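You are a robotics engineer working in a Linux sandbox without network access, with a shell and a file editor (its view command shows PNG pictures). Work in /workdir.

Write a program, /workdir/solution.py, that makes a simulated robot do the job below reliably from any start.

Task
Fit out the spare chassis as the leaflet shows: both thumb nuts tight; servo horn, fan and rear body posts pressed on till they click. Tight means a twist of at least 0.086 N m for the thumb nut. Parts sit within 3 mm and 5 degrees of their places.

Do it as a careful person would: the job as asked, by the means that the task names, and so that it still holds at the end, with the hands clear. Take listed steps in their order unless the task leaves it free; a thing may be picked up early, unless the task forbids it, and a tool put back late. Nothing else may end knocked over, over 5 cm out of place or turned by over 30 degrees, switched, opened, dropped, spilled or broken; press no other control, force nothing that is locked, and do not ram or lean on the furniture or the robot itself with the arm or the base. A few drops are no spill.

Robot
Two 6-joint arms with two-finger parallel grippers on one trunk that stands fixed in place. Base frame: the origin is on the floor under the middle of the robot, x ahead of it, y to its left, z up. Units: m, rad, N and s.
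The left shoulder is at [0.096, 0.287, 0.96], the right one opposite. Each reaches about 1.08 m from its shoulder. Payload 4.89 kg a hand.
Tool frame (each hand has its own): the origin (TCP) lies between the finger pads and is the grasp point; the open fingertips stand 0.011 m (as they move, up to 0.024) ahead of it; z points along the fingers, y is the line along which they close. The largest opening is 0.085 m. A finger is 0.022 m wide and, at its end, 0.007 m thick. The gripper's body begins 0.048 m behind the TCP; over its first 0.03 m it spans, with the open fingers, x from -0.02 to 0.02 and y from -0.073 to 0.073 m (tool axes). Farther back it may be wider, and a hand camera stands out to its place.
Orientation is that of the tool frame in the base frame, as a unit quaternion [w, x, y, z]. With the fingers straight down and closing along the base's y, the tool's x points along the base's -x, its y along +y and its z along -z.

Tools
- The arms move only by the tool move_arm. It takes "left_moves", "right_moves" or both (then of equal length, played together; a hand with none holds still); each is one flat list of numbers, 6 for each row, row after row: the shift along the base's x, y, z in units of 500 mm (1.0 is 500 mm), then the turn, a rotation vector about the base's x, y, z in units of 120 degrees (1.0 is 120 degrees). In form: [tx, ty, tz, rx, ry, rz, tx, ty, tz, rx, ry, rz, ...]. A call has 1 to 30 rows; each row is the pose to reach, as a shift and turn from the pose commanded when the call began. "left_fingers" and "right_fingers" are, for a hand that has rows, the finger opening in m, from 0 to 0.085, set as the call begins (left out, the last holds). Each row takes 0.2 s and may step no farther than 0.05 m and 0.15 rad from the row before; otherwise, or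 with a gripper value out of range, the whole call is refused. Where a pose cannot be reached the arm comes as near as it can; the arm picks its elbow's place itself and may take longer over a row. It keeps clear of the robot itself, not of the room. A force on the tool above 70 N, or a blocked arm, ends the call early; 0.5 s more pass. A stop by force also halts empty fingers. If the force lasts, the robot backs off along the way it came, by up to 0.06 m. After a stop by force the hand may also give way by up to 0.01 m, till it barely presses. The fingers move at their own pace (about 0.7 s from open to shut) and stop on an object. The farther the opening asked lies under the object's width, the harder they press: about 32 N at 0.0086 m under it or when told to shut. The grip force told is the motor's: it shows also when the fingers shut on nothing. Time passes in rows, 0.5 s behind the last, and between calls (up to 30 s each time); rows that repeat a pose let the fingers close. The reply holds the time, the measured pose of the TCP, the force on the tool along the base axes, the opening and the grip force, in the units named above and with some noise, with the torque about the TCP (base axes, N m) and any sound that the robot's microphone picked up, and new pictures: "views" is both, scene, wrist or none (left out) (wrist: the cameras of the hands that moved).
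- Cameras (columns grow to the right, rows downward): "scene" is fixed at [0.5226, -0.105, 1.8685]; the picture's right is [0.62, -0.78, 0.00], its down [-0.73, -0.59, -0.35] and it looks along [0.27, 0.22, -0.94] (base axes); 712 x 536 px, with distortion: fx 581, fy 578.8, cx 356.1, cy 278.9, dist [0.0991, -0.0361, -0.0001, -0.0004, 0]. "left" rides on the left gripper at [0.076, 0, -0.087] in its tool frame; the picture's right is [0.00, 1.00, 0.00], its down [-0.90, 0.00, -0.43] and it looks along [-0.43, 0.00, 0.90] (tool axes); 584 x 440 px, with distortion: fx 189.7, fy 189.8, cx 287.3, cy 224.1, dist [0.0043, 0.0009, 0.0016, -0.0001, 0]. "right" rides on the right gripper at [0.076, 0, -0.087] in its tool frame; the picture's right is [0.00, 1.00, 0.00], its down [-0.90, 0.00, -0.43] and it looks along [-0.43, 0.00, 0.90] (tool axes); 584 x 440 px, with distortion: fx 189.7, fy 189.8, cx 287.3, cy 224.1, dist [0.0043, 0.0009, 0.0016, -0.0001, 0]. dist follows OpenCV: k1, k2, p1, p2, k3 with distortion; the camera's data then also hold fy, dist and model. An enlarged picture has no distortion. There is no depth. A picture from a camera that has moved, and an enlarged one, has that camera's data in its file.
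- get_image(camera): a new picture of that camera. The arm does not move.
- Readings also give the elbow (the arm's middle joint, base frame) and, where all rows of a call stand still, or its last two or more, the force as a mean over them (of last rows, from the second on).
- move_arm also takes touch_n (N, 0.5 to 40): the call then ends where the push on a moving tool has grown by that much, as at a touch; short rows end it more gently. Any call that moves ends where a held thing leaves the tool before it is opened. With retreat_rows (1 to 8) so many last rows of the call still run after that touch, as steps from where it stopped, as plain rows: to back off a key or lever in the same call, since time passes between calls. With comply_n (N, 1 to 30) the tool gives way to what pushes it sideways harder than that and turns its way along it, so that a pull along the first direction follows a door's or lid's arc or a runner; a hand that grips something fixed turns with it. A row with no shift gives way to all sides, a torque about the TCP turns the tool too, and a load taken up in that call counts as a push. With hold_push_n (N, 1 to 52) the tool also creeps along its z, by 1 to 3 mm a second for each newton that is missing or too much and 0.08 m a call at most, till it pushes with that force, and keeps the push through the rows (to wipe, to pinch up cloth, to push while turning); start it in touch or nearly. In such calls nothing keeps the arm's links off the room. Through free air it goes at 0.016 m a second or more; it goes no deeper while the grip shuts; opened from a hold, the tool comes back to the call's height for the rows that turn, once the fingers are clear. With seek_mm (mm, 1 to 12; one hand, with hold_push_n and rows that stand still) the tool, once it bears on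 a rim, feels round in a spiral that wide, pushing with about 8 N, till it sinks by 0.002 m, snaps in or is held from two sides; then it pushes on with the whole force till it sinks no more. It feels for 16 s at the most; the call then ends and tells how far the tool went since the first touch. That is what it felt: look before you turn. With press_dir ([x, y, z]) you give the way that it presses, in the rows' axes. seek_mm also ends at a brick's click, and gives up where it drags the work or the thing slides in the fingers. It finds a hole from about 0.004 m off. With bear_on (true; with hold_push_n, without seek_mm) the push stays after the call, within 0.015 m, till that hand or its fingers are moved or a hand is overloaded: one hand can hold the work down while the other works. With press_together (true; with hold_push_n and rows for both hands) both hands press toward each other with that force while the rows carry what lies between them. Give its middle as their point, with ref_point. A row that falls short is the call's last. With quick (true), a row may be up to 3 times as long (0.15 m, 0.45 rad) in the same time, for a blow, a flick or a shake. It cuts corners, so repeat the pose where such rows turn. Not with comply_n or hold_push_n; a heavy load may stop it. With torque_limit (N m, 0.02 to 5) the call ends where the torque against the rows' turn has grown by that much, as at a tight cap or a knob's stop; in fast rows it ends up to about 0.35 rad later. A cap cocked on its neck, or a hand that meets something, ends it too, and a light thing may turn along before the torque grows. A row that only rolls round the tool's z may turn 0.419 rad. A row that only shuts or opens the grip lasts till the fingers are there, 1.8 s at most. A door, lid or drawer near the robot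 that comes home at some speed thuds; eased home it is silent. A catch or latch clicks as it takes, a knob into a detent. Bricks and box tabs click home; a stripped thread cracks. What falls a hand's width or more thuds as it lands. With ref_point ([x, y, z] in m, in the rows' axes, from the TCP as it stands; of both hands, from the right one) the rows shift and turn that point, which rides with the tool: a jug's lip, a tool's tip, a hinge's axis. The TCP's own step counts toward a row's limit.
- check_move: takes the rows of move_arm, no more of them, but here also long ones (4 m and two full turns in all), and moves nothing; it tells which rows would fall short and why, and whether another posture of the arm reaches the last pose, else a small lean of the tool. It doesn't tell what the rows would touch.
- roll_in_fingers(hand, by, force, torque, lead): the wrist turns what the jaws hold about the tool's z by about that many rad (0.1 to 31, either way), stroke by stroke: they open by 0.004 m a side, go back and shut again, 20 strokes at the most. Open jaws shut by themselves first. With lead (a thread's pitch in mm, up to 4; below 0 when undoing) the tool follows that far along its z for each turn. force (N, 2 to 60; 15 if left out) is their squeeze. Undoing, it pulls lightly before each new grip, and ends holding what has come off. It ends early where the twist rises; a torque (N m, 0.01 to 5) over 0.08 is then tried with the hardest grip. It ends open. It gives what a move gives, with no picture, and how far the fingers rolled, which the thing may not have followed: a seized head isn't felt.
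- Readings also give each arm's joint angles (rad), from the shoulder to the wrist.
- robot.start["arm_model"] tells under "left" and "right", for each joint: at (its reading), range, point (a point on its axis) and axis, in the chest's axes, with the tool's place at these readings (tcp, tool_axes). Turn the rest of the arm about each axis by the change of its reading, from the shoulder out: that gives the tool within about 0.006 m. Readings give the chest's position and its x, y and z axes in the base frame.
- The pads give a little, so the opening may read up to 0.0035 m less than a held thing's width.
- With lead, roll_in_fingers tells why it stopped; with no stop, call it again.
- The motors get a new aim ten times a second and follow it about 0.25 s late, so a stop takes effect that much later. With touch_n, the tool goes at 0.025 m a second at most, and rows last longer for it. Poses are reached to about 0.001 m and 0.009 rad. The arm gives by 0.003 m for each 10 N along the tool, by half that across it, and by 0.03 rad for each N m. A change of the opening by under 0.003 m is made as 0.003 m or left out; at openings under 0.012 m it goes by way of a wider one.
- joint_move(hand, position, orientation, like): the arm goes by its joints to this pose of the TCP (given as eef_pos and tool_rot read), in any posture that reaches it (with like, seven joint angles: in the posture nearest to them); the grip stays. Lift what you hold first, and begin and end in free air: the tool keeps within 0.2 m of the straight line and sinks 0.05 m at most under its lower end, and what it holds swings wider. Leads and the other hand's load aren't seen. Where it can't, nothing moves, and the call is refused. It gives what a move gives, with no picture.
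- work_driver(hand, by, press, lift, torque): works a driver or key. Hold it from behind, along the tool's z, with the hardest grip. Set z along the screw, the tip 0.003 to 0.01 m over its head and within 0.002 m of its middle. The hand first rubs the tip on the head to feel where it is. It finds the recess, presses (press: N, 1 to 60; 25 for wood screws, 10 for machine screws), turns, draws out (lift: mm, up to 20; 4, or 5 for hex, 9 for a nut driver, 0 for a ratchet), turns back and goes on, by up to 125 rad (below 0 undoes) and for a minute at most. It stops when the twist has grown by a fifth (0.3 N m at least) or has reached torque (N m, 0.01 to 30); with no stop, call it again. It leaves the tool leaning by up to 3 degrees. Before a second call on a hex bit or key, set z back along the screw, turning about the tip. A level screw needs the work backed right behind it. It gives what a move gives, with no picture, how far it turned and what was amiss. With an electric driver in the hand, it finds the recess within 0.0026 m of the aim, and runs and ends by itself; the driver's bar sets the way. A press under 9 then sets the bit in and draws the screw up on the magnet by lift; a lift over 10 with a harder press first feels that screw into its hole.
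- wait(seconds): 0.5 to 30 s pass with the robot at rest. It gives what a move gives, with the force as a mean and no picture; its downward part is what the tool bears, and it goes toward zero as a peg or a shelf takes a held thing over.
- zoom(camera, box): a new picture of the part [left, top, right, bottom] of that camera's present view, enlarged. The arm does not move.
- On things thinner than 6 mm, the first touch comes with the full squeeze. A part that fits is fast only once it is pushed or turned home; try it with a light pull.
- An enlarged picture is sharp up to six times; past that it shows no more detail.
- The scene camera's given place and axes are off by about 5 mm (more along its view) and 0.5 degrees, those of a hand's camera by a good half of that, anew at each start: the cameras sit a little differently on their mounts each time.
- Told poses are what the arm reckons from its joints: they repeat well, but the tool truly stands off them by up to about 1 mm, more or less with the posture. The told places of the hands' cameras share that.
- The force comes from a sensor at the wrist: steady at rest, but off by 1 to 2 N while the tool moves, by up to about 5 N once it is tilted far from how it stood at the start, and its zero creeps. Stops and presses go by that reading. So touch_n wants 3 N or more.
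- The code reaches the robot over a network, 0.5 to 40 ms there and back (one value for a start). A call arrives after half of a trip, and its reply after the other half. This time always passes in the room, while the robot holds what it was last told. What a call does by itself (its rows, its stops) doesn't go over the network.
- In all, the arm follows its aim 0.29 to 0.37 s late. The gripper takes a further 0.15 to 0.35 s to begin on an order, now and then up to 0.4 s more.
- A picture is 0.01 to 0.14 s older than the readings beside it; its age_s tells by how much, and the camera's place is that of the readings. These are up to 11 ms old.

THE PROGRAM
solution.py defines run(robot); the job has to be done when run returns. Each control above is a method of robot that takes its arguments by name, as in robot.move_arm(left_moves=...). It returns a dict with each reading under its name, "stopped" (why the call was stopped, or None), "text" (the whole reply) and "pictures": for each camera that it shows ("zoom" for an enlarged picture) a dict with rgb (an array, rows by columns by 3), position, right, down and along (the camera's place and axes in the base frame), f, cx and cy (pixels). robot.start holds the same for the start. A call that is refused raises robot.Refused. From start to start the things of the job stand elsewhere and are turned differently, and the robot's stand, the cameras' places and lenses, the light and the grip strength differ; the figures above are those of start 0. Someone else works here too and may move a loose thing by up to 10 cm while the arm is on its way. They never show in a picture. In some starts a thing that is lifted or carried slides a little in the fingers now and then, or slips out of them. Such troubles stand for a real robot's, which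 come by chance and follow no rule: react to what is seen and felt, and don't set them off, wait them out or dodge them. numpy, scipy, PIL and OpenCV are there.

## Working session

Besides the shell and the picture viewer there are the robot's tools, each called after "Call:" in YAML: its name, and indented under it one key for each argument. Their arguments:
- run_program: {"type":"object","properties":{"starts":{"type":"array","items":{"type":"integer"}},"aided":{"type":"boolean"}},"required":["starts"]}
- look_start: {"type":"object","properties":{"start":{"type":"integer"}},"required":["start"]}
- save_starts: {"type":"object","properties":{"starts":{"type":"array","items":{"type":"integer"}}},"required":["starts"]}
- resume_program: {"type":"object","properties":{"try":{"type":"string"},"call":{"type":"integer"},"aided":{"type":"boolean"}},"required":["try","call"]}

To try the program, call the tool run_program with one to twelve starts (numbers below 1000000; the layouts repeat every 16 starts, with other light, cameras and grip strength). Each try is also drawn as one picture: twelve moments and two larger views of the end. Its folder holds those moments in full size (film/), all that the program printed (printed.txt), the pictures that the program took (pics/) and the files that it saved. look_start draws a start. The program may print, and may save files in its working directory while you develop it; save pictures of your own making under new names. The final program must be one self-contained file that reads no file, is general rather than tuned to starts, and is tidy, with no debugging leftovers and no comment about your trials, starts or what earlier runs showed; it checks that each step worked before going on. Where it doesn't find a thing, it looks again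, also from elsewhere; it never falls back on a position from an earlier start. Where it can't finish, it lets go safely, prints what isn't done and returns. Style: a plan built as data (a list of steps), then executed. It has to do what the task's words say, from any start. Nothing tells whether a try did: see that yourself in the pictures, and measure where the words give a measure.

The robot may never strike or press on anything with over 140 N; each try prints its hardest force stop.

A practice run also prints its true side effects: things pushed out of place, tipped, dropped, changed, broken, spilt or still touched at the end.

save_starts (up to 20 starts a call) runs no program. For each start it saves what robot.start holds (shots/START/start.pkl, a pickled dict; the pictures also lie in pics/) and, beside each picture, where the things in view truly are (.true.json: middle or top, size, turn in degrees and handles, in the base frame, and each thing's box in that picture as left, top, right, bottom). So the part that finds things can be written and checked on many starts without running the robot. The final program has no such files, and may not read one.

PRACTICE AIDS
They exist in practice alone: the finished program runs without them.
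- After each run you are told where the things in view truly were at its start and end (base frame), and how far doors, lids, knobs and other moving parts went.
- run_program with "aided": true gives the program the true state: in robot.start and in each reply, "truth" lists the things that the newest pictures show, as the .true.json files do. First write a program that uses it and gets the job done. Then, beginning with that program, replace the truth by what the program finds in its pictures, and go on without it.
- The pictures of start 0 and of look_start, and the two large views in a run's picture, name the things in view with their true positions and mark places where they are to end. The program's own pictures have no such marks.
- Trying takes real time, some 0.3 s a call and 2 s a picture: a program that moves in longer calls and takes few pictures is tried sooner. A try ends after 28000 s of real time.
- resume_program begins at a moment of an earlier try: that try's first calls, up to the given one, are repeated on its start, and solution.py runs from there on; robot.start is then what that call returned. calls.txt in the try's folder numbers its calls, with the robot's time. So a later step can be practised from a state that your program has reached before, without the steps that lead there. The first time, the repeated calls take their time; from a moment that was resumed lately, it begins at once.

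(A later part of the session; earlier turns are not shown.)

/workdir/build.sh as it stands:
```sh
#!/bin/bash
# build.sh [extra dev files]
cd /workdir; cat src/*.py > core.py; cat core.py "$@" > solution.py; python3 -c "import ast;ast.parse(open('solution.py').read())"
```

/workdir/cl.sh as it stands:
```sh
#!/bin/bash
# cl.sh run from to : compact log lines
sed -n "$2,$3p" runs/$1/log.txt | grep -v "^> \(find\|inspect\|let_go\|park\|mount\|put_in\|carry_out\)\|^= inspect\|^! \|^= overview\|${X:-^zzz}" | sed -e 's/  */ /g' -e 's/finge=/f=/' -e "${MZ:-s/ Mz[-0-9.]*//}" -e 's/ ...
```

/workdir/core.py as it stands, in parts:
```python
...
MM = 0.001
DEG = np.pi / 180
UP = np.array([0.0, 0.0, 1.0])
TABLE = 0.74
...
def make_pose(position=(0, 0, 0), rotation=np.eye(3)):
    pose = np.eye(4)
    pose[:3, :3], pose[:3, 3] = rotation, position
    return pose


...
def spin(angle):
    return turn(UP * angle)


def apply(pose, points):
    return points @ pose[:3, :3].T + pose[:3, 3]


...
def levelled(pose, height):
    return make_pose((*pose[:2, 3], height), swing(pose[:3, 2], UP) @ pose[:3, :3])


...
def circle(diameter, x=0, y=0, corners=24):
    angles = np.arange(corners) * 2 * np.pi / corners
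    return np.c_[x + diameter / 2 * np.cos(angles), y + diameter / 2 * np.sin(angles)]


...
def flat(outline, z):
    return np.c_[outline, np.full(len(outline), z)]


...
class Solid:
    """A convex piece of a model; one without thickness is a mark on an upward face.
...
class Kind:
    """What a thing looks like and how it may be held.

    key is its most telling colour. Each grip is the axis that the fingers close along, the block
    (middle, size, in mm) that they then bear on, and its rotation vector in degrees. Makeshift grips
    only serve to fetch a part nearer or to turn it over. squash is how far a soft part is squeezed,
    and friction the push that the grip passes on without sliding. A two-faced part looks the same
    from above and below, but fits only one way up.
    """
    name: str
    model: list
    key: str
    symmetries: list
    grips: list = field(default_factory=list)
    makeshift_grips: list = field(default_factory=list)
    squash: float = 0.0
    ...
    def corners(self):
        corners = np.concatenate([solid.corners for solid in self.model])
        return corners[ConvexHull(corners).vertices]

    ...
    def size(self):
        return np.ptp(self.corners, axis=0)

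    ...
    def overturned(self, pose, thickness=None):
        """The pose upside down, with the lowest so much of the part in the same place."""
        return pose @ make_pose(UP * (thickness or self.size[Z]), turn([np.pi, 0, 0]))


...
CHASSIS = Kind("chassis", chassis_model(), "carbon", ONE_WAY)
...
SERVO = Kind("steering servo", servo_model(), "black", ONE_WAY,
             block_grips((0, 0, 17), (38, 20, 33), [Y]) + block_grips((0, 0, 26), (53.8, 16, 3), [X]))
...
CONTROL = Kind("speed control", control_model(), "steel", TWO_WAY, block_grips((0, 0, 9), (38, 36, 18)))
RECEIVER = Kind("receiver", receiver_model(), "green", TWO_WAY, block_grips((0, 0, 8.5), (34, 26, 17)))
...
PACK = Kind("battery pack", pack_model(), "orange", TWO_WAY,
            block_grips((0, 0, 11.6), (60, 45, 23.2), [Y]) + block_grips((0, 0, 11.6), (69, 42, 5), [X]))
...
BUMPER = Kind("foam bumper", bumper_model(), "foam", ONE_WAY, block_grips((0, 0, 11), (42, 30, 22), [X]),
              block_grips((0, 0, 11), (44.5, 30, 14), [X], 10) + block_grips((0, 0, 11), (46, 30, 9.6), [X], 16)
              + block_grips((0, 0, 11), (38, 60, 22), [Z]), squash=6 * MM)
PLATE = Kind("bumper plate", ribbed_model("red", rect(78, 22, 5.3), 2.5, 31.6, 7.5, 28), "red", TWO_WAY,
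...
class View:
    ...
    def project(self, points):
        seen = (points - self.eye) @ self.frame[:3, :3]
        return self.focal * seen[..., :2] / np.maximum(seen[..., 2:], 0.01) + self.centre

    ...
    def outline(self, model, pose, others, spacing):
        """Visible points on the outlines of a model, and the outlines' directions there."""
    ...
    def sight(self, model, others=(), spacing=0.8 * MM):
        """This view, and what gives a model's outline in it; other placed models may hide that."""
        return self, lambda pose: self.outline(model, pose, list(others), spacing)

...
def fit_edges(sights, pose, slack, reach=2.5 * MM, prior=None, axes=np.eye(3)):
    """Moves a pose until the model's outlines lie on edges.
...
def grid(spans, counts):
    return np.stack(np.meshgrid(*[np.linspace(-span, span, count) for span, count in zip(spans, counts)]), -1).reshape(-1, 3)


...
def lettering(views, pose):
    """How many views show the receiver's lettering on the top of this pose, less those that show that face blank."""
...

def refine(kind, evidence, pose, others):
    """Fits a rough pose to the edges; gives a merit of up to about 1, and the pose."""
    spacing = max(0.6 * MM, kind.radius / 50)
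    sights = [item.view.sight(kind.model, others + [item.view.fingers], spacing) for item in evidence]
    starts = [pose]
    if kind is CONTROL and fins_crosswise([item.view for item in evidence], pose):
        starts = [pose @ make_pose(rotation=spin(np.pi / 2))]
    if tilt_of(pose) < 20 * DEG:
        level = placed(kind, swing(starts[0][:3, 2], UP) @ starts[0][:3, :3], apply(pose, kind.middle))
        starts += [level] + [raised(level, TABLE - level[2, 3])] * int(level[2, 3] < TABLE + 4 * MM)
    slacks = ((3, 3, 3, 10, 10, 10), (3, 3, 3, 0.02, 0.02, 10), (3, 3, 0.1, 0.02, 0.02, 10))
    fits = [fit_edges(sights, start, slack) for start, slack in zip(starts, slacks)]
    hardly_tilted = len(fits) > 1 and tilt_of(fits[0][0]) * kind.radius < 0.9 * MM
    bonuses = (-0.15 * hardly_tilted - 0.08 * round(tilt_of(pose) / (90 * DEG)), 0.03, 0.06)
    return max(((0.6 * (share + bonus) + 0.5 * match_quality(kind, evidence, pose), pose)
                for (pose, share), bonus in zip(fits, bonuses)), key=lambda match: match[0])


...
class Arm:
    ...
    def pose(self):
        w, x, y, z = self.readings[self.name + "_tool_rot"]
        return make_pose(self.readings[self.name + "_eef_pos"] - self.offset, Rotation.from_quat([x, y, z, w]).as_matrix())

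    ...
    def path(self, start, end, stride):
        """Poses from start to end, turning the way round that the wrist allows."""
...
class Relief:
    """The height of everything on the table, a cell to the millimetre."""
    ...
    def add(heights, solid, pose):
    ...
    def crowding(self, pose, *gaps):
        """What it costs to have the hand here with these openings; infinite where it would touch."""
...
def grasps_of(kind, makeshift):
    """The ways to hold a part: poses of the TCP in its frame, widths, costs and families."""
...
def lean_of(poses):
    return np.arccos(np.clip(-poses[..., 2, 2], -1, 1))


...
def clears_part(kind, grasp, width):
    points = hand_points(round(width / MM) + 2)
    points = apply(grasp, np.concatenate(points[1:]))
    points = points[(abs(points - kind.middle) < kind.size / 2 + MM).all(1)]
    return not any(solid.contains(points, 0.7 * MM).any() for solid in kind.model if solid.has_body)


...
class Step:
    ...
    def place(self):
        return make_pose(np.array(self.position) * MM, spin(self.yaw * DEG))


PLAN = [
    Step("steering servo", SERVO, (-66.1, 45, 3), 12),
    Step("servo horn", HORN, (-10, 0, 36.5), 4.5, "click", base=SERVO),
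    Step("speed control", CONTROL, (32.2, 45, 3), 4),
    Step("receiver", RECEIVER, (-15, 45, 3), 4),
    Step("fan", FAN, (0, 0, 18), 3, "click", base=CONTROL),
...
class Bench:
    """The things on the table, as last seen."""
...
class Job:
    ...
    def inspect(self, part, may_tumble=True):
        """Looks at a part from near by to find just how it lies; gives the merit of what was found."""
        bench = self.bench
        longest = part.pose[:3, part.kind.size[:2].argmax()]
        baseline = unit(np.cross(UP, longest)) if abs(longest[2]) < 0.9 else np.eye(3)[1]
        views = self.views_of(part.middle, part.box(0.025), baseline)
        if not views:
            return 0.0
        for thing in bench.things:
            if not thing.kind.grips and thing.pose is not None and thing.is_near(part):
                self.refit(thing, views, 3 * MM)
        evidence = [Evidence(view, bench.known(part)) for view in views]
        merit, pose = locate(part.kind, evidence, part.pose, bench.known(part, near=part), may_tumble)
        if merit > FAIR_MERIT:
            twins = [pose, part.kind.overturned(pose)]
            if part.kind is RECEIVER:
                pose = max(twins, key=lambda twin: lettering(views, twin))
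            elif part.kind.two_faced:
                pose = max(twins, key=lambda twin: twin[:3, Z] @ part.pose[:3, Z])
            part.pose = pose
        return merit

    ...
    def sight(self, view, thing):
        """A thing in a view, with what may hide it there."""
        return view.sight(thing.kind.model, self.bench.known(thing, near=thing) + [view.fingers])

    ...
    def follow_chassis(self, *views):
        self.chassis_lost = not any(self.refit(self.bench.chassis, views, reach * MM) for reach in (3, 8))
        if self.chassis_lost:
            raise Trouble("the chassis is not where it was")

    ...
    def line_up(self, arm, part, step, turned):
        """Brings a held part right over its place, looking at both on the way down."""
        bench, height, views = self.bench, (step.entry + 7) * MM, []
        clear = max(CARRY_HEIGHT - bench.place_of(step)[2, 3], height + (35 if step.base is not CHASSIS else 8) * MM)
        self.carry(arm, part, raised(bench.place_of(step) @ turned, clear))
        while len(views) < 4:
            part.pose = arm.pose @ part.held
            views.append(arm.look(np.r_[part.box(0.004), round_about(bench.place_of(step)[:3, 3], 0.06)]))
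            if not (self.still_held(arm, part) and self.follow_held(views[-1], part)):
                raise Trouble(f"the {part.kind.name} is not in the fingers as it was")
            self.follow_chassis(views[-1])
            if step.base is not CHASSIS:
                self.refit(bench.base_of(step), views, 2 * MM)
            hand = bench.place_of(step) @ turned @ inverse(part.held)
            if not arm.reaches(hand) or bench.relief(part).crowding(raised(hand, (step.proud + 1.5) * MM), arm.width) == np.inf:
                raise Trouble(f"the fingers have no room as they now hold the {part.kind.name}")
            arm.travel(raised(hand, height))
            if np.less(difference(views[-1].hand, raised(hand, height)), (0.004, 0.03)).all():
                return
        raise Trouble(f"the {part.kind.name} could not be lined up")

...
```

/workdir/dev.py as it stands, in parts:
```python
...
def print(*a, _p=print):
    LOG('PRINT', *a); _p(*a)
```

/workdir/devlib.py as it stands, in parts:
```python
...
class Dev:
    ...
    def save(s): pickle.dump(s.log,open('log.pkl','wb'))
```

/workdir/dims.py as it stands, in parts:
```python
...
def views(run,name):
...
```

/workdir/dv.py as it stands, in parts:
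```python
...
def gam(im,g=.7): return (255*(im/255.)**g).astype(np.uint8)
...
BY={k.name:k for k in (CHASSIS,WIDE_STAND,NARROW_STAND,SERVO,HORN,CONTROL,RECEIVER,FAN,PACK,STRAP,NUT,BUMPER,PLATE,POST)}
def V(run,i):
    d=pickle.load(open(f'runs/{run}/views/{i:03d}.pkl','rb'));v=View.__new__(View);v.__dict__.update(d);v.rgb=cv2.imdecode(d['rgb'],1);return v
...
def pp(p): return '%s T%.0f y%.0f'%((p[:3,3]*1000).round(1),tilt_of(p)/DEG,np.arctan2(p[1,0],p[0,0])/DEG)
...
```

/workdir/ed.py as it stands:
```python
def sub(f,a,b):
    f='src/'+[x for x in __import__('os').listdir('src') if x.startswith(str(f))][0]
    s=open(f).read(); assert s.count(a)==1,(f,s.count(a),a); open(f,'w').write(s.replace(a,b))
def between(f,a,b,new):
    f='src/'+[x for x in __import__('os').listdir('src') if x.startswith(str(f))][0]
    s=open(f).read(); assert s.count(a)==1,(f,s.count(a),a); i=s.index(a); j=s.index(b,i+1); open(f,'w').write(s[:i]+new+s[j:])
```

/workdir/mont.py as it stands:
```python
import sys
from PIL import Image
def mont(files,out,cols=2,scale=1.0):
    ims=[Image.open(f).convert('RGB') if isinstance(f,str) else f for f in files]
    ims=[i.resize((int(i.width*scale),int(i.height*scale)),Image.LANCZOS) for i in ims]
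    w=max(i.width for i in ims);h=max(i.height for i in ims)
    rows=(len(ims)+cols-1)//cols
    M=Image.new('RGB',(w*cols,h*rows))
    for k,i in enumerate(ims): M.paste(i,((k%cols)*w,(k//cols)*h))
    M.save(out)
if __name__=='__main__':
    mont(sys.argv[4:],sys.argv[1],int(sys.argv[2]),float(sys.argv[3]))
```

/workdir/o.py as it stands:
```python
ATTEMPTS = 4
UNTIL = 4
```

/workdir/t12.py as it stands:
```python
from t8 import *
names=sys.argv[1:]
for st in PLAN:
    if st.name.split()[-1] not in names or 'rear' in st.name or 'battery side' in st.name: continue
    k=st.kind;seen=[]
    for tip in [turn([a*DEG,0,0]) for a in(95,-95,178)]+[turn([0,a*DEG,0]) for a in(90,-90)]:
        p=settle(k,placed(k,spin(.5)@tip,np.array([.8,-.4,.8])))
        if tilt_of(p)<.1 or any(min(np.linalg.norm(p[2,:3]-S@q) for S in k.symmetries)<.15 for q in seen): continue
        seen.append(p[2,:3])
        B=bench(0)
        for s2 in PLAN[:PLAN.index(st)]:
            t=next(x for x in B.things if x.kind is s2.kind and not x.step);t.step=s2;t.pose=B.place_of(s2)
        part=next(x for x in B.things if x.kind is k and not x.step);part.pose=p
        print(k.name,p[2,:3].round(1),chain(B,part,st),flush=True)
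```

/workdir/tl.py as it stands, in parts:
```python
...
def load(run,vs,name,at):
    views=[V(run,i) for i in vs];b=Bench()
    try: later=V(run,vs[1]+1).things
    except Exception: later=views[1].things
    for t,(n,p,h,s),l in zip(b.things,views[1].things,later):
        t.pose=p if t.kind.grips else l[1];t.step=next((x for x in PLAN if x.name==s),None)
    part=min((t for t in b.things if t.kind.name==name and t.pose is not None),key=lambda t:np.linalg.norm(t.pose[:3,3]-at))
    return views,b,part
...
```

```bash
cd /workdir && export OMP_NUM_THREADS=1 && cat > t19.py <<'E'
from dv import *
run=sys.argv[1];ims=[]
for i in map(int,sys.argv[2:]):
    v=V(run,i);w=V(run,i+1)
    ch=w.things[0][1]
    known=[(BY[n].model,p) for n,p,h,s in v.things[1:] if p is not None and h is None and s]+[(BY[n].model,v.hand@h) for n,p,h,s in v.things if h is not None]+[v.fingers]
    im=cv2.resize(gam(v.rgb),None,fx=1.4,fy=1.4,interpolation=cv2.INTER_CUBIC)
    p,t=v.outline(CHASSIS.model,ch,known,.0008);q=(v.project(apply(ch,p))+.5)*1.4-.5
    for u in q: cv2.circle(im,tuple((u*16).astype(int)),14,(255,0,255),-1,cv2.LINE_AA,4)
    ims.append(im);T=[t for t in v.truth if 'chassis' in t['name']] if v.truth else None
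    print(i,pp(ch),T and (np.array(T[0]['centre'])+spin(T[0]['yaw']*DEG)@[.016,0,0],T[0]['yaw']))
Image.fromarray(np.vstack([np.hstack(ims[:2]),np.hstack(ims[2:])]) if len(ims)==4 else np.hstack(ims)).save('o.png')
E
python t19.py 035_start83 41 42
```

```text
41 [823.5 261.7 740.1] T0 y-91 (array([0.824, 0.261, 0.776]), -91.0)
42 [823.5 263.6 740.7] T0 y-91 (array([0.824, 0.261, 0.776]), -91.0)
```

View /workdir/o.png

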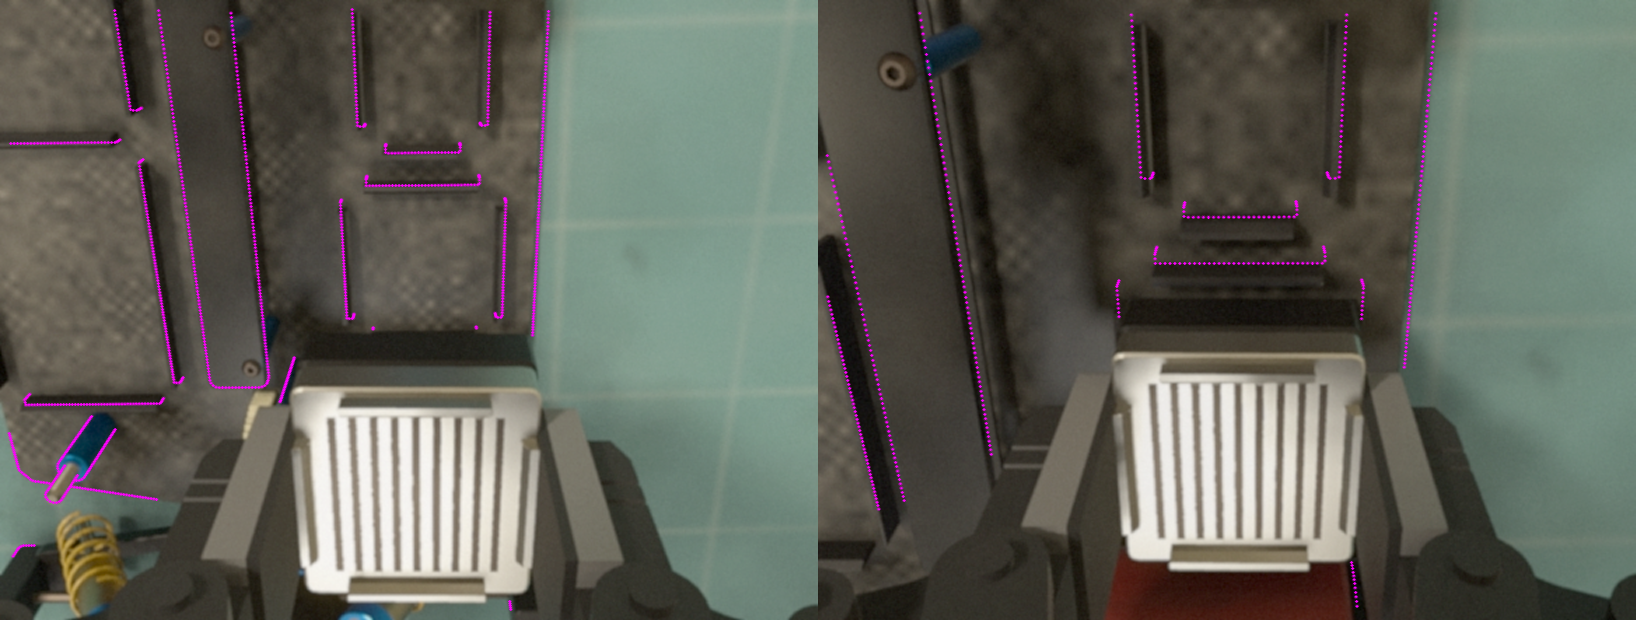

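```bash
cd /workdir && cat > st.py <<'E'
import glob,re,sys,collections,numpy as np
N=collections.defaultdict(lambda:[0,0,0]);J=collections.defaultdict(list)
for f in sorted(sum((glob.glob('runs/%s_*/log.txt'%r) for r in sys.argv[1:]),[])):
    L=open(f).read().split('\n');first=False;jumps=[]
    for l in L:
        if l.startswith('> put_in_place'): first=True
        if l.startswith('> line_up'): jumps=[]
        m=re.match(r'\s*fit refit chassis share ([\d.]+) d\[(.*?)\]',l)
        if m: jumps.append(np.linalg.norm(np.array(m[2].split(),float)[:2]))
        m=re.match(r'= seat  (left|right) (.*) (True|False) -> (True|False)',l)
        if m:
            k=' '.join(m[2].split()[-2:]).replace('battery pack','pack')
            if first: N[k][0]+=1;N[k][1]+=m[4]=='False';J[k].append(jumps[-1])
            else: N[k][2]+=1
            if first and m[4]=='False': print(f[5:-8],k,np.round(jumps,1),end=' | ')
            first=False
print()
for k,v in N.items(): print(k,'first tries %d missed %d, later tries %d'%tuple(v),'last jump pct 50/90/max',np.percentile(J[k],[50,90,100]).round(1))
E
python st.py 028 029 032 035
```

```text
028_start35 foam bumper [0.8 0.3] | 028_start36 foam bumper [0.7 0.3] | 028_start41 speed control [0.3 1.5] | 028_start48 bumper plate [0.2 0.2] | 028_start49 foam bumper [1.2 0.1] | 028_start52 thumb nut [0.2 0.1] | 028_start53 foam bumper [0.4 0.2] | 029_start54 servo horn [0.9 0.3] | 029_start54 thumb nut [1.  0.4] | 029_start54 foam bumper [0.1 0.3] | 029_start56 speed control [0.6 0.9] | 029_start56 foam bumper [0.2 0.1] | 029_start57 foam bumper [0.8 0.1] | 029_start57 body post [0.6 0.4] | 029_start59 battery strap [0.3 0.3] | 029_start60 foam bumper [1.5 0.3] | 029_start63 speed control [0.7 1.4] | 029_start64 foam bumper [1.1 0.3] | 029_start64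 foam bumper [0.9 0.4] | 032_start66 pack [1.2 0.3] | 032_start67 speed control [1.  2.3] | 032_start70 servo horn [1.  0.2] | 032_start73 thumb nut [1.3 0.3] | 032_start75 thumb nut [0.8 0.3] | 032_start75 bumper plate [0.4 0.4] | 032_start80 body post [1.3 0.4] | 035_start83 steering servo [0.9 0.6] | 035_start83 speed control [1.1 1.9] | 
steering servo first tries 37 missed 1, later tries 1 last jump pct 50/90/max [0.3 0.6 0.7]
servo horn first tries 37 missed 2, later tries 3 last jump pct 50/90/max [0.2 0.4 0.6]
speed control first tries 35 missed 5, later tries 5 last jump pct 50/90/max [1.1 1.7 2.3]
receiver receiver first tries 37 missed 0, later tries 0 last jump pct 50/90/max [0.4 0.9 1.1]
fan fan first tries 41 missed 0, later tries 0 last jump pct 50/90/max [0.4 1.3 1.5]
pack first tries 70 missed 1, later tries 3 last jump pct 50/90/max [0.4 1.3 1.6]
battery strap first tries 35 missed 1, later tries 1 last jump pct 50/90/max [0.3 0.6 1.8]
thumb nut first tries 71 missed 4, later tries 4 last jump pct 50/90/max [0.2 0.4 0.7]
foam bumper first tries 38 missed 10, later tries 6 last jump pct 50/90/max [0.2 0.4 0.9]
bumper plate first tries 37 missed 2, later tries 2 last jump pct 50/90/max [0.2 0.4 0.6]
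body post first tries 66 missed 2, later tries 2 last jump pct 50/90/max [0.3 0.5 1.2]
```

```bash
cd /workdir && export OMP_NUM_THREADS=1 && cat > t20.py <<'E'
from dv import *
import re,collections,core,os
def lineups(runs):
    for f in sorted(sum((glob.glob('runs/%s_*/log.txt'%r) for r in runs),[])):
        run=f[5:-8];cur=None;seen=set()
        if not os.path.exists('runs/%s/views'%run): continue
        for l in open(f):
            if l.startswith('> line_up'):
                st=[s for s in PLAN if ' '+s.name+' [' in l][-1];cur=(st,[]) if st.name not in seen else None;seen.add(st.name)
            elif cur and l.startswith('  view'): cur[1].append(int(l.split()[1]))
            elif cur and l.startswith(('> seat','!')):
                if l[0]=='>' and len(cur[1])>=2: yield run,cur[0],cur[1][:2]
                cur=None
def others(v):
    o=[]
    for n,p,h,s in v.things[1:]:
        if h is not None: o.append((BY[n].model,v.hand@h))
        elif p is not None and s: o.append((BY[n].model,p))
    return o+[v.fingers]
def fit(model,vs,p,reach,slack=(3,3,.3,.05,.05,1)):
    return fit_edges([v.sight(model,others(v)) for v in vs],p,slack,reach*MM,levelled(p,TABLE))[0]
M0=CHASSIS.model
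M1=list(M0)+[Solid(s.colour,flat(s.corners[abs(s.corners[:,2]-s.corners[:,2].max())<1e-9][:,:2]/MM,s.corners[:,2].max()/MM)) for s in M0[4:24] if abs(s.corners[:,2].min()-.002)<1e-9 and s.corners[:,2].max()<.016]
out=[]
for run,st,(i,j) in lineups(sys.argv[2:]):
    a,b=V(run,i),V(run,j)
    T=[t for t in (a.truth or []) if 'chassis' in t['name']]
    if not T or st.base is not CHASSIS: continue
    R=spin(T[0]['yaw']*DEG);C=make_pose(np.array(T[0]['centre'])*[1,1,0]+UP*TABLE+R@[.016,0,0],R);p0=a.things[0][1];r={}
    for n,M in (('',M0),('m',M1)):
        p1=fit(M,[a],p0,3);r['hi'+n]=p1;r['seq'+n]=fit(M,[b],p1,3);r['joint'+n]=fit(M,[a,b],p1,3);r['near'+n]=fit(M,[b],p1,1.2,(.5,.5,.3,.05,.05,.3))
    out.append((run,st.name,{k:(apply(p,st.place[:3,3])-apply(C,st.place[:3,3]))@R*1000 for k,p in r.items()}))
pickle.dump(out,open(sys.argv[1],'wb'))
E
cat > t21.py <<'E'
import pickle,sys,numpy as np
O=sum((pickle.load(open(f,'rb')) for f in sys.argv[1:]),[]);K=list(O[0][2])
print(' '*24,*['%-14s'%k for k in K])
for n in dict.fromkeys(o[1] for o in O):
    E={k:np.array([o[2][k] for o in O if o[1]==n]) for k in K}
    print('%-20s %2d'%(n[:20],len(E[K[0]])),*['%+.1f %.2f %.2f'%(E[k][:,0].mean(),E[k][:,0].std(),E[k][:,1].std()) for k in K])
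E
(timeout 570 python t20.py l1.pkl 029 & timeout 570 python t20.py l2.pkl 032 035; wait); python t21.py l1.pkl l2.pkl
```

```text
                         hi             seq            joint          near           him            seqm           jointm         nearm         
steering servo       25 +0.1 0.65 0.70 +0.1 0.72 0.74 +0.1 0.67 0.71 +0.1 0.71 0.74 +0.1 0.65 0.69 +0.1 0.77 0.74 +0.2 0.63 0.72 +0.1 0.72 0.74
speed control        24 -0.2 0.59 0.67 +0.7 1.35 0.69 -0.2 0.60 0.66 +0.1 0.77 0.69 -0.1 0.75 0.73 -0.2 1.57 0.74 +0.1 0.73 0.74 +0.0 0.97 0.77
receiver             25 +0.5 0.74 0.65 +0.5 0.72 0.64 +0.3 0.66 0.65 +0.4 0.64 0.63 +0.4 0.74 0.67 +0.6 0.71 0.64 +0.3 0.73 0.68 +0.4 0.67 0.64
front battery pack   21 +0.2 0.76 0.71 -0.0 1.10 0.65 -0.0 0.93 0.68 -0.1 0.77 0.63 -0.3 0.54 0.71 -0.6 1.13 0.75 -0.3 0.91 0.69 -0.3 0.66 0.63
rear battery pack    22 -0.4 0.83 0.75 -0.3 0.83 0.80 -0.3 0.81 0.75 -0.3 0.81 0.79 -0.4 0.87 0.72 -0.2 1.05 0.79 -0.4 0.89 0.72 -0.3 0.90 0.79
battery strap        24 -0.4 0.86 0.63 -0.4 0.91 0.56 -0.4 0.90 0.62 -0.4 0.91 0.56 -0.5 0.86 0.63 -0.5 0.99 0.58 -0.5 0.92 0.60 -0.5 1.00 0.59
front thumb nut      24 -0.1 0.87 0.76 -0.1 0.85 0.80 -0.1 0.87 0.77 -0.1 0.86 0.80 -0.1 0.90 0.76 -0.0 0.87 0.80 -0.0 0.87 0.77 -0.0 0.84 0.80
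rear thumb nut       24 -0.0 0.84 0.83 -0.0 0.84 0.81 -0.0 0.84 0.81 -0.0 0.84 0.81 -0.1 0.80 0.82 -0.1 0.85 0.87 -0.0 0.84 0.84 -0.0 0.85 0.83
foam bumper          22 +0.1 0.55 1.44 -0.0 0.54 1.38 +0.0 0.53 1.39 +0.0 0.54 1.40 +0.1 0.54 1.40 -0.0 0.54 1.21 -0.0 0.53 1.20 -0.0 0.54 1.36
bumper plate         23 +0.1 0.57 1.08 +0.1 0.56 1.04 +0.1 0.54 1.01 +0.1 0.56 1.04 +0.1 0.57 1.08 +0.1 0.56 1.04 +0.1 0.54 1.02 +0.1 0.56 1.04
motor side body post 24 -0.2 0.48 1.27 -0.3 0.56 1.31 -0.3 0.51 1.34 -0.3 0.55 1.22 -0.2 0.48 1.26 -0.3 0.56 1.31 -0.3 0.50 1.34 -0.3 0.56 1.22
battery side body po 23 -0.2 0.50 1.27 -0.3 0.56 1.31 -0.3 0.50 1.29 -0.3 0.56 1.30 -0.2 0.50 1.29 -0.3 0.56 1.31 -0.3 0.51 1.30 -0.3 0.56 1.31
```

```bash
cd /workdir && export OMP_NUM_THREADS=1 && python - <<'E'
s=open('t20.py').read()
s=s.replace("for n,M in (('',M0),('m',M1)):","for n,M in (('',M0),):").replace("r['near'+n]=fit(M,[b],p1,1.2,(.5,.5,.3,.05,.05,.3))","r['joint1.5']=fit(M,[a,b],p1,1.5);r['joint1']=fit(M,[a,b],p1,1)")
s=s.replace("if not T or st.base is not CHASSIS","if not T or st.kind not in (CONTROL,RECEIVER,PACK,SERVO)")
open('t20b.py','w').write(s)
E
(timeout 570 python t20b.py l1.pkl 029 028 & timeout 570 python t20b.py l2.pkl 032 035; wait); python t21.py l1.pkl l2.pkl; python t19.py 032_start66 74 75
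```

```text
                         hi             seq            joint          joint1.5       joint1        
steering servo       37 +0.0 0.73 0.76 -0.0 0.84 0.79 +0.0 0.76 0.77 +0.0 0.76 0.77 +0.0 0.76 0.77
speed control        34 -0.2 0.65 0.70 +0.8 1.33 0.68 -0.2 0.69 0.70 -0.2 0.70 0.68 -0.2 0.69 0.68
receiver             37 +0.4 0.90 0.68 +0.4 0.85 0.66 +0.2 0.87 0.67 +0.2 0.88 0.68 +0.2 0.88 0.68
front battery pack   30 +0.1 0.76 0.80 -0.2 1.12 0.76 -0.1 0.86 0.78 -0.0 0.87 0.77 +0.0 0.82 0.78
rear battery pack    33 -0.5 0.81 0.70 -0.3 0.96 0.75 -0.4 0.84 0.72 -0.4 0.82 0.72 -0.5 0.82 0.72
74 [704.1 179.3 740.2] T0 y90 (array([0.705, 0.179, 0.776]), 90.0)
75 [704.4 179.3 740.2] T0 y90 (array([0.705, 0.179, 0.776]), 90.0)
```

View /workdir/o.png

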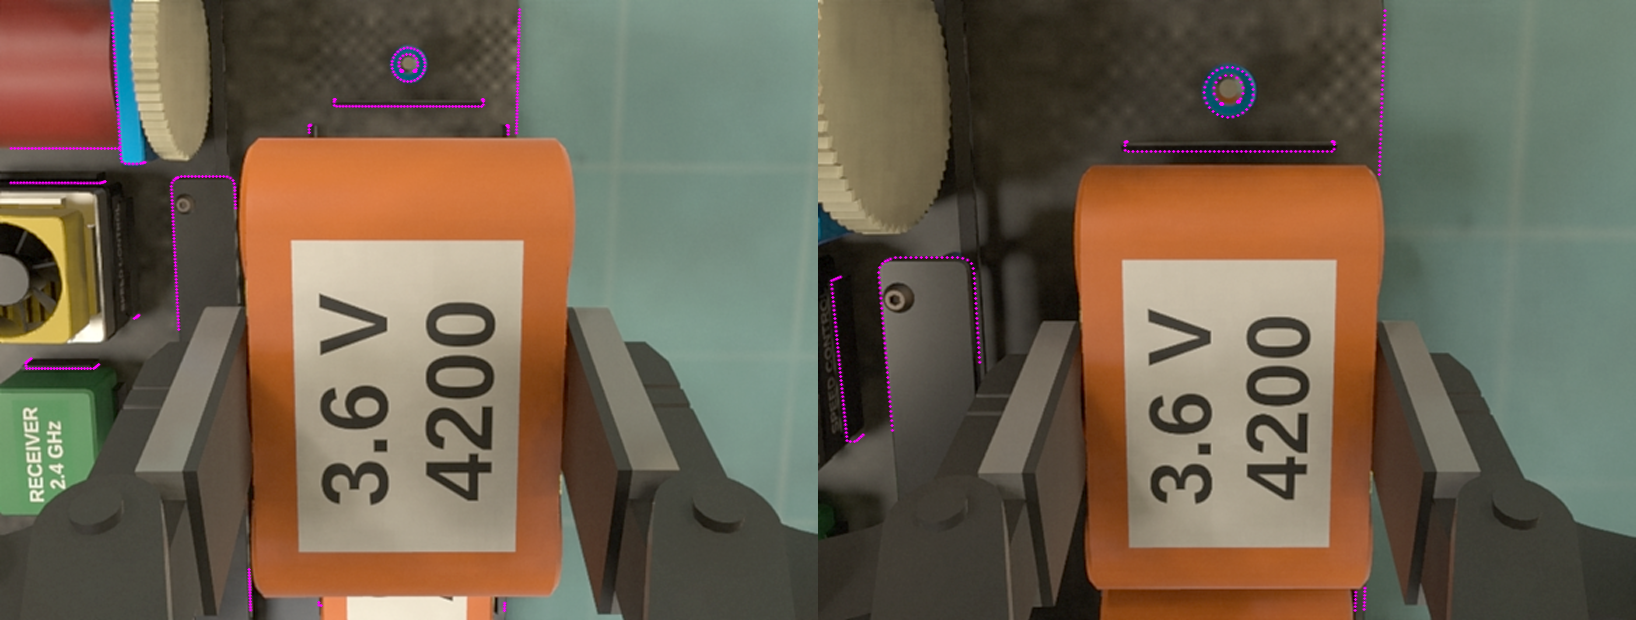

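```bash
cd /workdir && export OMP_NUM_THREADS=1 && python - <<'E'
from ed import *
sub('70','self.follow_chassis(views[-1])','self.follow_chassis(*views)')
E
./build.sh dev.py o.py; A=$(grep -n "STATE 10" runs/032_start70/log.txt | cut -d: -f1); B=$(grep -n "STATE 11" runs/032_start70/log.txt | cut -d: -f1); X="^ *#\|^ *left\|fit refit\|held" ./cl.sh 032_start70 $A $B | cut -c1-150 | head -60
```

```text
STATE 10 call 856
 view 145 zoom 3.3
 view 146 zoom 2.4
= locate bumper [939.2 692.5 740. ] T0.0 y-22.2 True -> 0.957 [939. 693.8 740.6] T0.0 y-22.7 
= route bumper bumper -> left c4.4 lean 7/7 w42/54/46 True [3s]
> pick bumper left c4.4 lean 7/7 w42/54/46
 view 147 zoom 2.4
 fit pick bumper 0.92 d[-0.24 -0.01 -0.05] r[ 0.14 0.08 -0.04] -> [938.8 693.8 740.6] T0.2 y-22.7
 view 148 zoom 2.1
> lift left 0.015
= lift left 0.015 -> True 
> line_up left bumper bumper [0. 0. 0.] T0.0 y0.0
> recover bumper
 view 149 zoom 2.2
 view 150 zoom 2.4
 view 151 zoom 2.1
= locate bumper [721.9 492.8 747.1] T0.7 y-64.7 True -> 0.249 [747.6 531.4 807. ] T77.8 y165.9 [9s]
 view 152 zoom 2.0
 view 153 zoom 1.9
 matches bumper 0.86 [780.1 589.9 746. ] T0.0 y124.5 [4s]
 view 154 zoom 2.0
 view 155 zoom 2.3
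= locate bumper [780.1 589.9 746. ] T0.0 y124.5 True -> 1.03 [781. 591.3 740.1] T0.0 y125.3 
= route bumper bumper -> left c5.3 lean 8/7 w42/54/46 True 
> pick bumper left c5.3 lean 8/7 w42/54/46
 view 156 zoom 2.3
 fit pick bumper 0.94 d[-0.88 0.1 0.05] r[-0.06 0.09 -0.02] -> [780.1 591.4 740.2] T0.1 y125.3
 view 157 zoom 1.9
> lift left 0.015
= lift left 0.015 -> True 
> line_up left bumper bumper [0. 0. 0.] T0.0 y0.0
 view 158 zoom 1.9
 view 159 zoom 1.9
> seat left bumper bumper False
= seat left bumper bumper False -> True 
> confirm bumper bumper 0 1
 view 160 zoom 2.5
 confirmed bumper shares [0.87 0.87] off 0.4 0.2
STATE 11 call 920
```

```bash
cd /workdir && export OMP_NUM_THREADS=1 && cat > t22.py <<'E'
from dv import *
rows=[]
for ids in ((145,146,147),(154,155,156)):
    r=[]
    for i in ids:
        v=V('032_start70',i);p=[p for n,p,h,s in V('032_start70',ids[-1]+1).things if 'bumper' in n and 'foam' in n][0]
        g=grid((27*MM,45*MM,0),(270,450,1)).reshape(450,270,3)+UP*22*MM
        im=cv2.remap(v.rgb,v.project(apply(p,g.reshape(-1,3))).reshape(450,270,2).astype(np.float32),None,cv2.INTER_CUBIC)
        r.append(np.clip(im*1.9,0,255).astype(np.uint8).transpose(1,0,2))
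    rows.append(np.hstack(r))
Image.fromarray(np.vstack(rows)).save('o.png')
E
python t22.py
```

```text
(no output)
```

View /workdir/o.png

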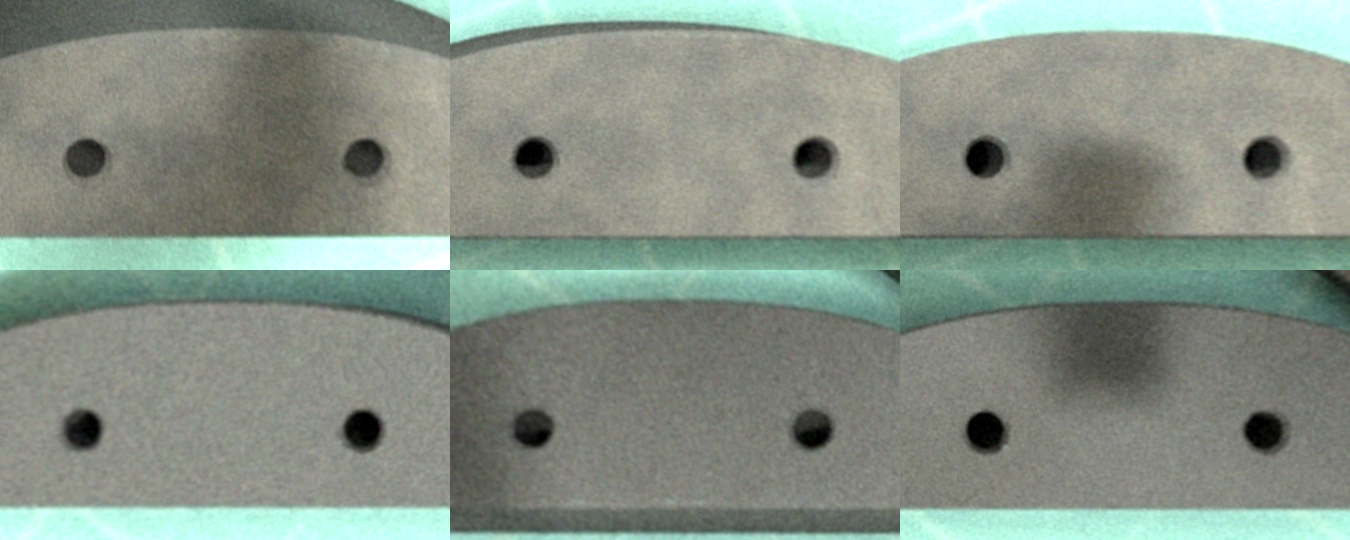

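```bash
cd /workdir && export OMP_NUM_THREADS=1 && cat > t23.py <<'E'
from dv import *
import re,os
def face(v,p):
    g=grid((13*MM,40*MM,0),(26,80,1)).reshape(80,26,3)+[2*MM,0,22*MM]
    px=v.project(apply(p,g.reshape(-1,3))).reshape(80,26,2).astype(np.float32)
    im=cv2.remap(cv2.GaussianBlur(v.rgb.astype(np.float32),(0,0),1.5),px,None,cv2.INTER_LINEAR)
    w=np.log(im[...,0]+1)-np.log(im[...,2]+1)
    m=(np.hypot(g[...,0]-5*MM,abs(g[...,1])-28*MM)>6.5*MM).astype(np.float32)
    bl=lambda s:cv2.GaussianBlur(w*m,(0,0),s)/np.maximum(cv2.GaussianBlur(m,(0,0),s),1e-3)
    return (bl(1.2)-bl(5))[m>0],np.median(w)-np.log(v.mat_rgb[0]/v.mat_rgb[2]),np.median(im)
for f in sorted(sum((glob.glob('runs/%s_*/log.txt'%r) for r in sys.argv[1:]),[])):
    run=f[5:-8];vs=[];o=''
    for l in open(f):
        if l.startswith('  view'): vs.append(int(l.split()[1]))
        m=re.match(r'= locate foam bumper.*-> ([\d.]+) \[(.*?)\] T([\d.]+) y(-?[\d.]+)',l)
        if m and float(m[1])>.6 and float(m[3])<10:
            p=make_pose(np.array(m[2].split(),float)*MM,spin(float(m[4])*DEG));a,b=[face(V(run,i),p) for i in vs[-2:]]
            T=[t['tilt'] for t in V(run,vs[-1]).truth or [] if 'foam' in t['name']]
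            o+=' | %s cov %.1f r %.2f warm %.2f'%('FLIP' if T and T[0]>90 else '',np.sign((a[0]*b[0]).mean())*np.sqrt(abs((a[0]*b[0]).mean()))*1000,np.corrcoef(a[0],b[0])[0,1],(a[1]+b[1])/2)
    print(run[-2:],o)
E
python t23.py 029 032
```

```text
54  |  cov 8.4 r 0.92 warm 0.31
55  |  cov 7.6 r 0.89 warm 0.30 |  cov 8.2 r 0.96 warm 0.30
56  |  cov 8.5 r 0.87 warm 0.31 |  cov 7.9 r 0.83 warm 0.30 |  cov 8.5 r 0.87 warm 0.30 |  cov 8.2 r 0.87 warm 0.29 |  cov 8.3 r 0.88 warm 0.30 |  cov 8.2 r 0.83 warm 0.30 |  cov 8.5 r 0.85 warm 0.30 |  cov 7.9 r 0.84 warm 0.29
57  |  cov 7.8 r 0.77 warm 0.31
58  |  cov 8.1 r 0.77 warm 0.29 |  cov 8.2 r 0.79 warm 0.30 |  cov 8.0 r 0.78 warm 0.29
59  |  cov 7.8 r 0.81 warm 0.30 |  cov 8.7 r 0.90 warm 0.30
60  |  cov 8.0 r 0.85 warm 0.31 |  cov 8.1 r 0.88 warm 0.30
61  |  cov 8.1 r 0.96 warm 0.31
62  |  cov 8.4 r 0.89 warm 0.31
63  |  cov 8.4 r 0.95 warm 0.30 |  cov 8.1 r 0.96 warm 0.31
64  |  cov 8.1 r 0.95 warm 0.30 |  cov 8.1 r 0.96 warm 0.29 |  cov 8.2 r 0.97 warm 0.29 |  cov 8.0 r 0.97 warm 0.29 |  cov 8.0 r 0.98 warm 0.29 |  cov 8.1 r 0.97 warm 0.29 |  cov 8.2 r 0.97 warm 0.29 |  cov 7.9 r 0.96 warm 0.29
68  |  cov 8.2 r 0.88 warm 0.30
65  |  cov 8.0 r 0.89 warm 0.30
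66  |  cov 8.1 r 0.92 warm 0.30
67  |  cov 7.6 r 0.82 warm 0.30 |  cov 8.0 r 0.84 warm 0.30
69  |  cov 7.8 r 0.88 warm 0.31 |  cov 7.5 r 0.85 warm 0.32
70  |  cov 8.4 r 0.84 warm 0.31 | FLIP cov 1.6 r 0.15 warm 0.28
71  |  cov 8.0 r 0.92 warm 0.29 |  cov 7.9 r 0.96 warm 0.28
72  |  cov 8.9 r 0.93 warm 0.31
73  |  cov 8.3 r 0.92 warm 0.32
74  |  cov 7.8 r 0.94 warm 0.30
75  |  cov 8.3 r 0.88 warm 0.29 |  cov 9.3 r 0.87 warm 0.30
79  |  cov 8.5 r 0.95 warm 0.31 |  cov 8.6 r 0.96 warm 0.30
80  |  cov 8.1 r 0.96 warm 0.29 |  cov 8.3 r 0.97 warm 0.30
```

```bash
cd /workdir && export OMP_NUM_THREADS=1 && cat > e1.py <<'E'
from ed import *
sub('35','''def refine(kind''','''def mottling(views, pose):
    """How strongly two views agree on a cloudy tint on the top of this pose, which the bumper's underside lacks."""
    top = apply(pose, grid((13 * MM, 21 * MM, 0), (26, 42, 1)) + (0, 0, BUMPER.size[Z])).reshape(42, 26, 3)
    clouds = []
    for view in views:
        smooth = cv2.GaussianBlur(view.rgb.astype(np.float32), (0, 0), 1.5)
        level = np.log(cv2.remap(smooth, view.project(top).astype(np.float32), None, cv2.INTER_LINEAR) + 1)
        warmth = level[..., 0] - level[..., 2]
        clouds.append(cv2.GaussianBlur(warmth, (0, 0), 1.2) - cv2.GaussianBlur(warmth, (0, 0), 5))
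    return np.sqrt(max(0.0, np.mean(clouds[0] * clouds[1])))


def right_face_up(kind, views, pose, expected):
    """The pose or its overturned twin, as markings tell them apart; failing those, the one that was expected."""
    twins = [pose, kind.overturned(pose)]
    if kind is RECEIVER:
        return max(twins, key=lambda twin: lettering(views, twin))
    if kind is BUMPER and abs(pose[2, 2]) > 0.85:
        under, upright = sorted(twins, key=lambda twin: twin[2, 2])
        return upright if mottling(views, upright) > 0.004 else under
    return max(twins, key=lambda twin: twin[:3, Z] @ expected[:3, Z]) if kind.two_faced else pose


def refine(kind''')
between('70','''            twins = [pose, part.kind.overturned(pose)]''','''        return merit''','''            part.pose = right_face_up(part.kind, views, pose, part.pose)
''')
sub('20','squash=6 * MM)','squash=6 * MM, two_faced=True)')
sub('20','''A two-faced part looks the same
    from above and below, but fits only one way up.''','''A two-faced part has the same
    outline from above and below, but belongs only one way up.''')
E
python e1.py; ./build.sh dev.py o.py; cat > t24.py <<'E'
from dv import *
import re,os
o=[]
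for f in sorted(sum((glob.glob('runs/%s_*/log.txt'%r) for r in sys.argv[1:]),[])):
    run=f[5:-8];vs=[]
    if not os.path.exists('runs/%s/views'%run): continue
    for l in open(f):
        if l.startswith('  view'): vs.append(int(l.split()[1]))
        m=re.match(r'= locate foam bumper.*-> ([\d.]+) \[(.*?)\] T([\d.]+) y(-?[\d.]+)',l)
        if m and float(m[1])>.5 and float(m[3])<10:
            p=make_pose(np.array(m[2].split(),float)*MM,spin(float(m[4])*DEG));W=[V(run,i) for i in vs[-2:]]
            T=[t['tilt'] for t in W[-1].truth or [] if 'foam' in t['name']]
            o.append((round(float(mottling(W,p))*1000,1),run[1:3]+'_'+run[-2:],T and round(T[0]),round(p[2,3]*1000)))
o.sort();print(len(o),o[:14],o[-4:])
E
python t24.py 026 027 028 029 032; python t12.py bumper fan receiver
```

```text
114 [(1.9, '32_70', 180, 740), (6.6, '27_41', 0, 744), (7.2, '28_48', 0, 739), (7.6, '28_49', 0, 743), (7.8, '28_49', 0, 740), (7.9, '28_35', 0, 740), (7.9, '28_51', 0, 740), (7.9, '29_60', 0, 740), (7.9, '32_67', 0, 740), (8.0, '27_35', 0, 740), (8.0, '28_35', 0, 740), (8.0, '28_35', 0, 740), (8.0, '28_49', 0, 743), (8.0, '29_58', 0, 741)] [(9.4, '28_52', 0, 740), (9.4, '32_72', 0, 740), (9.6, '27_38', 0, 741), (9.7, '32_75', 0, 742)]
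receiver [-0.  1.  0.] r52/23(1.8)T15>0 l0/0(1.3)
receiver [ 0. -0. -1.] r60/30(2.9)T90>90 l15/60(2.4)T15>0 l0/0(1.3)
receiver [-1.  0.  0.] r30/45(1.9)T15>0 l0/0(1.3)
fan [-0.  1.  0.] r52/23(4.1)T15>0 l0/0(2.0)
fan [ 0. -0. -1.] r60/30(3.6)T90>90 l15/45(2.4)T30>0 l0/0(2.0)
foam bumper [ 1. -0.  0.] r1/38(3.8)T52>0 l0/0(2.9)[20s]
foam bumper [ 0.  0. -1.] r0/45(2.3)T135>180 l0/45(1.9)T135>180 l0/45(1.9)T135>180 l0/45(1.9)T135>180 l0/45(1.9)T135>180 l0/45(1.9)T135>180 [33s]
foam bumper [-1.  0.  0.] r0/38(3.8)T52>0 l0/0(2.9)[9s]
```

```bash
cd /workdir && export OMP_NUM_THREADS=1 && cat > t25.py <<'E'
from t8 import *
k=BUMPER;poses,widths,costs,fams=grasps_of(k,True)
ok=np.array([abs(p[0,1])>.99 and clears_part(k,p,w) for p,w in zip(poses,widths)])
P=poses[ok];ang=np.degrees(np.arctan2(P[:,1,2],-P[:,2,2])).round(1)
B=Bench();rel=Relief([],B.clutter)
for a in np.unique(ang):
    Q=P[ang==a];src=k.overturned(make_pose((.8,-.4,TABLE)))
    if abs(a)>100 and a>0: print(a,len(Q),sum(rel.crowding(src@q,.042,.05)<np.inf for q in Q),'lean',lean_of(src@Q[0])/DEG, 'tcp y',Q[:,1,3].min().round(3),Q[:,1,3].max().round(3))
E
python t25.py
```

```text
112.5 61 29 lean 67.50000000000001 tcp y -0.024 0.0
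120.0 158 77 lean 60.000000000000036 tcp y -0.03 0.006
127.5 267 118 lean 52.5 tcp y -0.03 0.008
135.0 372 224 lean 45.000000000000014 tcp y -0.029 0.01
142.5 446 224 lean 37.500000000000036 tcp y -0.028 0.012
150.0 492 224 lean 30.000000000000004 tcp y -0.027 0.014
157.5 468 236 lean 22.500000000000004 tcp y -0.024 0.014
165.0 456 248 lean 15.000000000000018 tcp y -0.022 0.015
172.5 412 258 lean 7.500000000000012 tcp y -0.019 0.015
180.0 188 134 lean 0.0 tcp y -0.016 0.016
```

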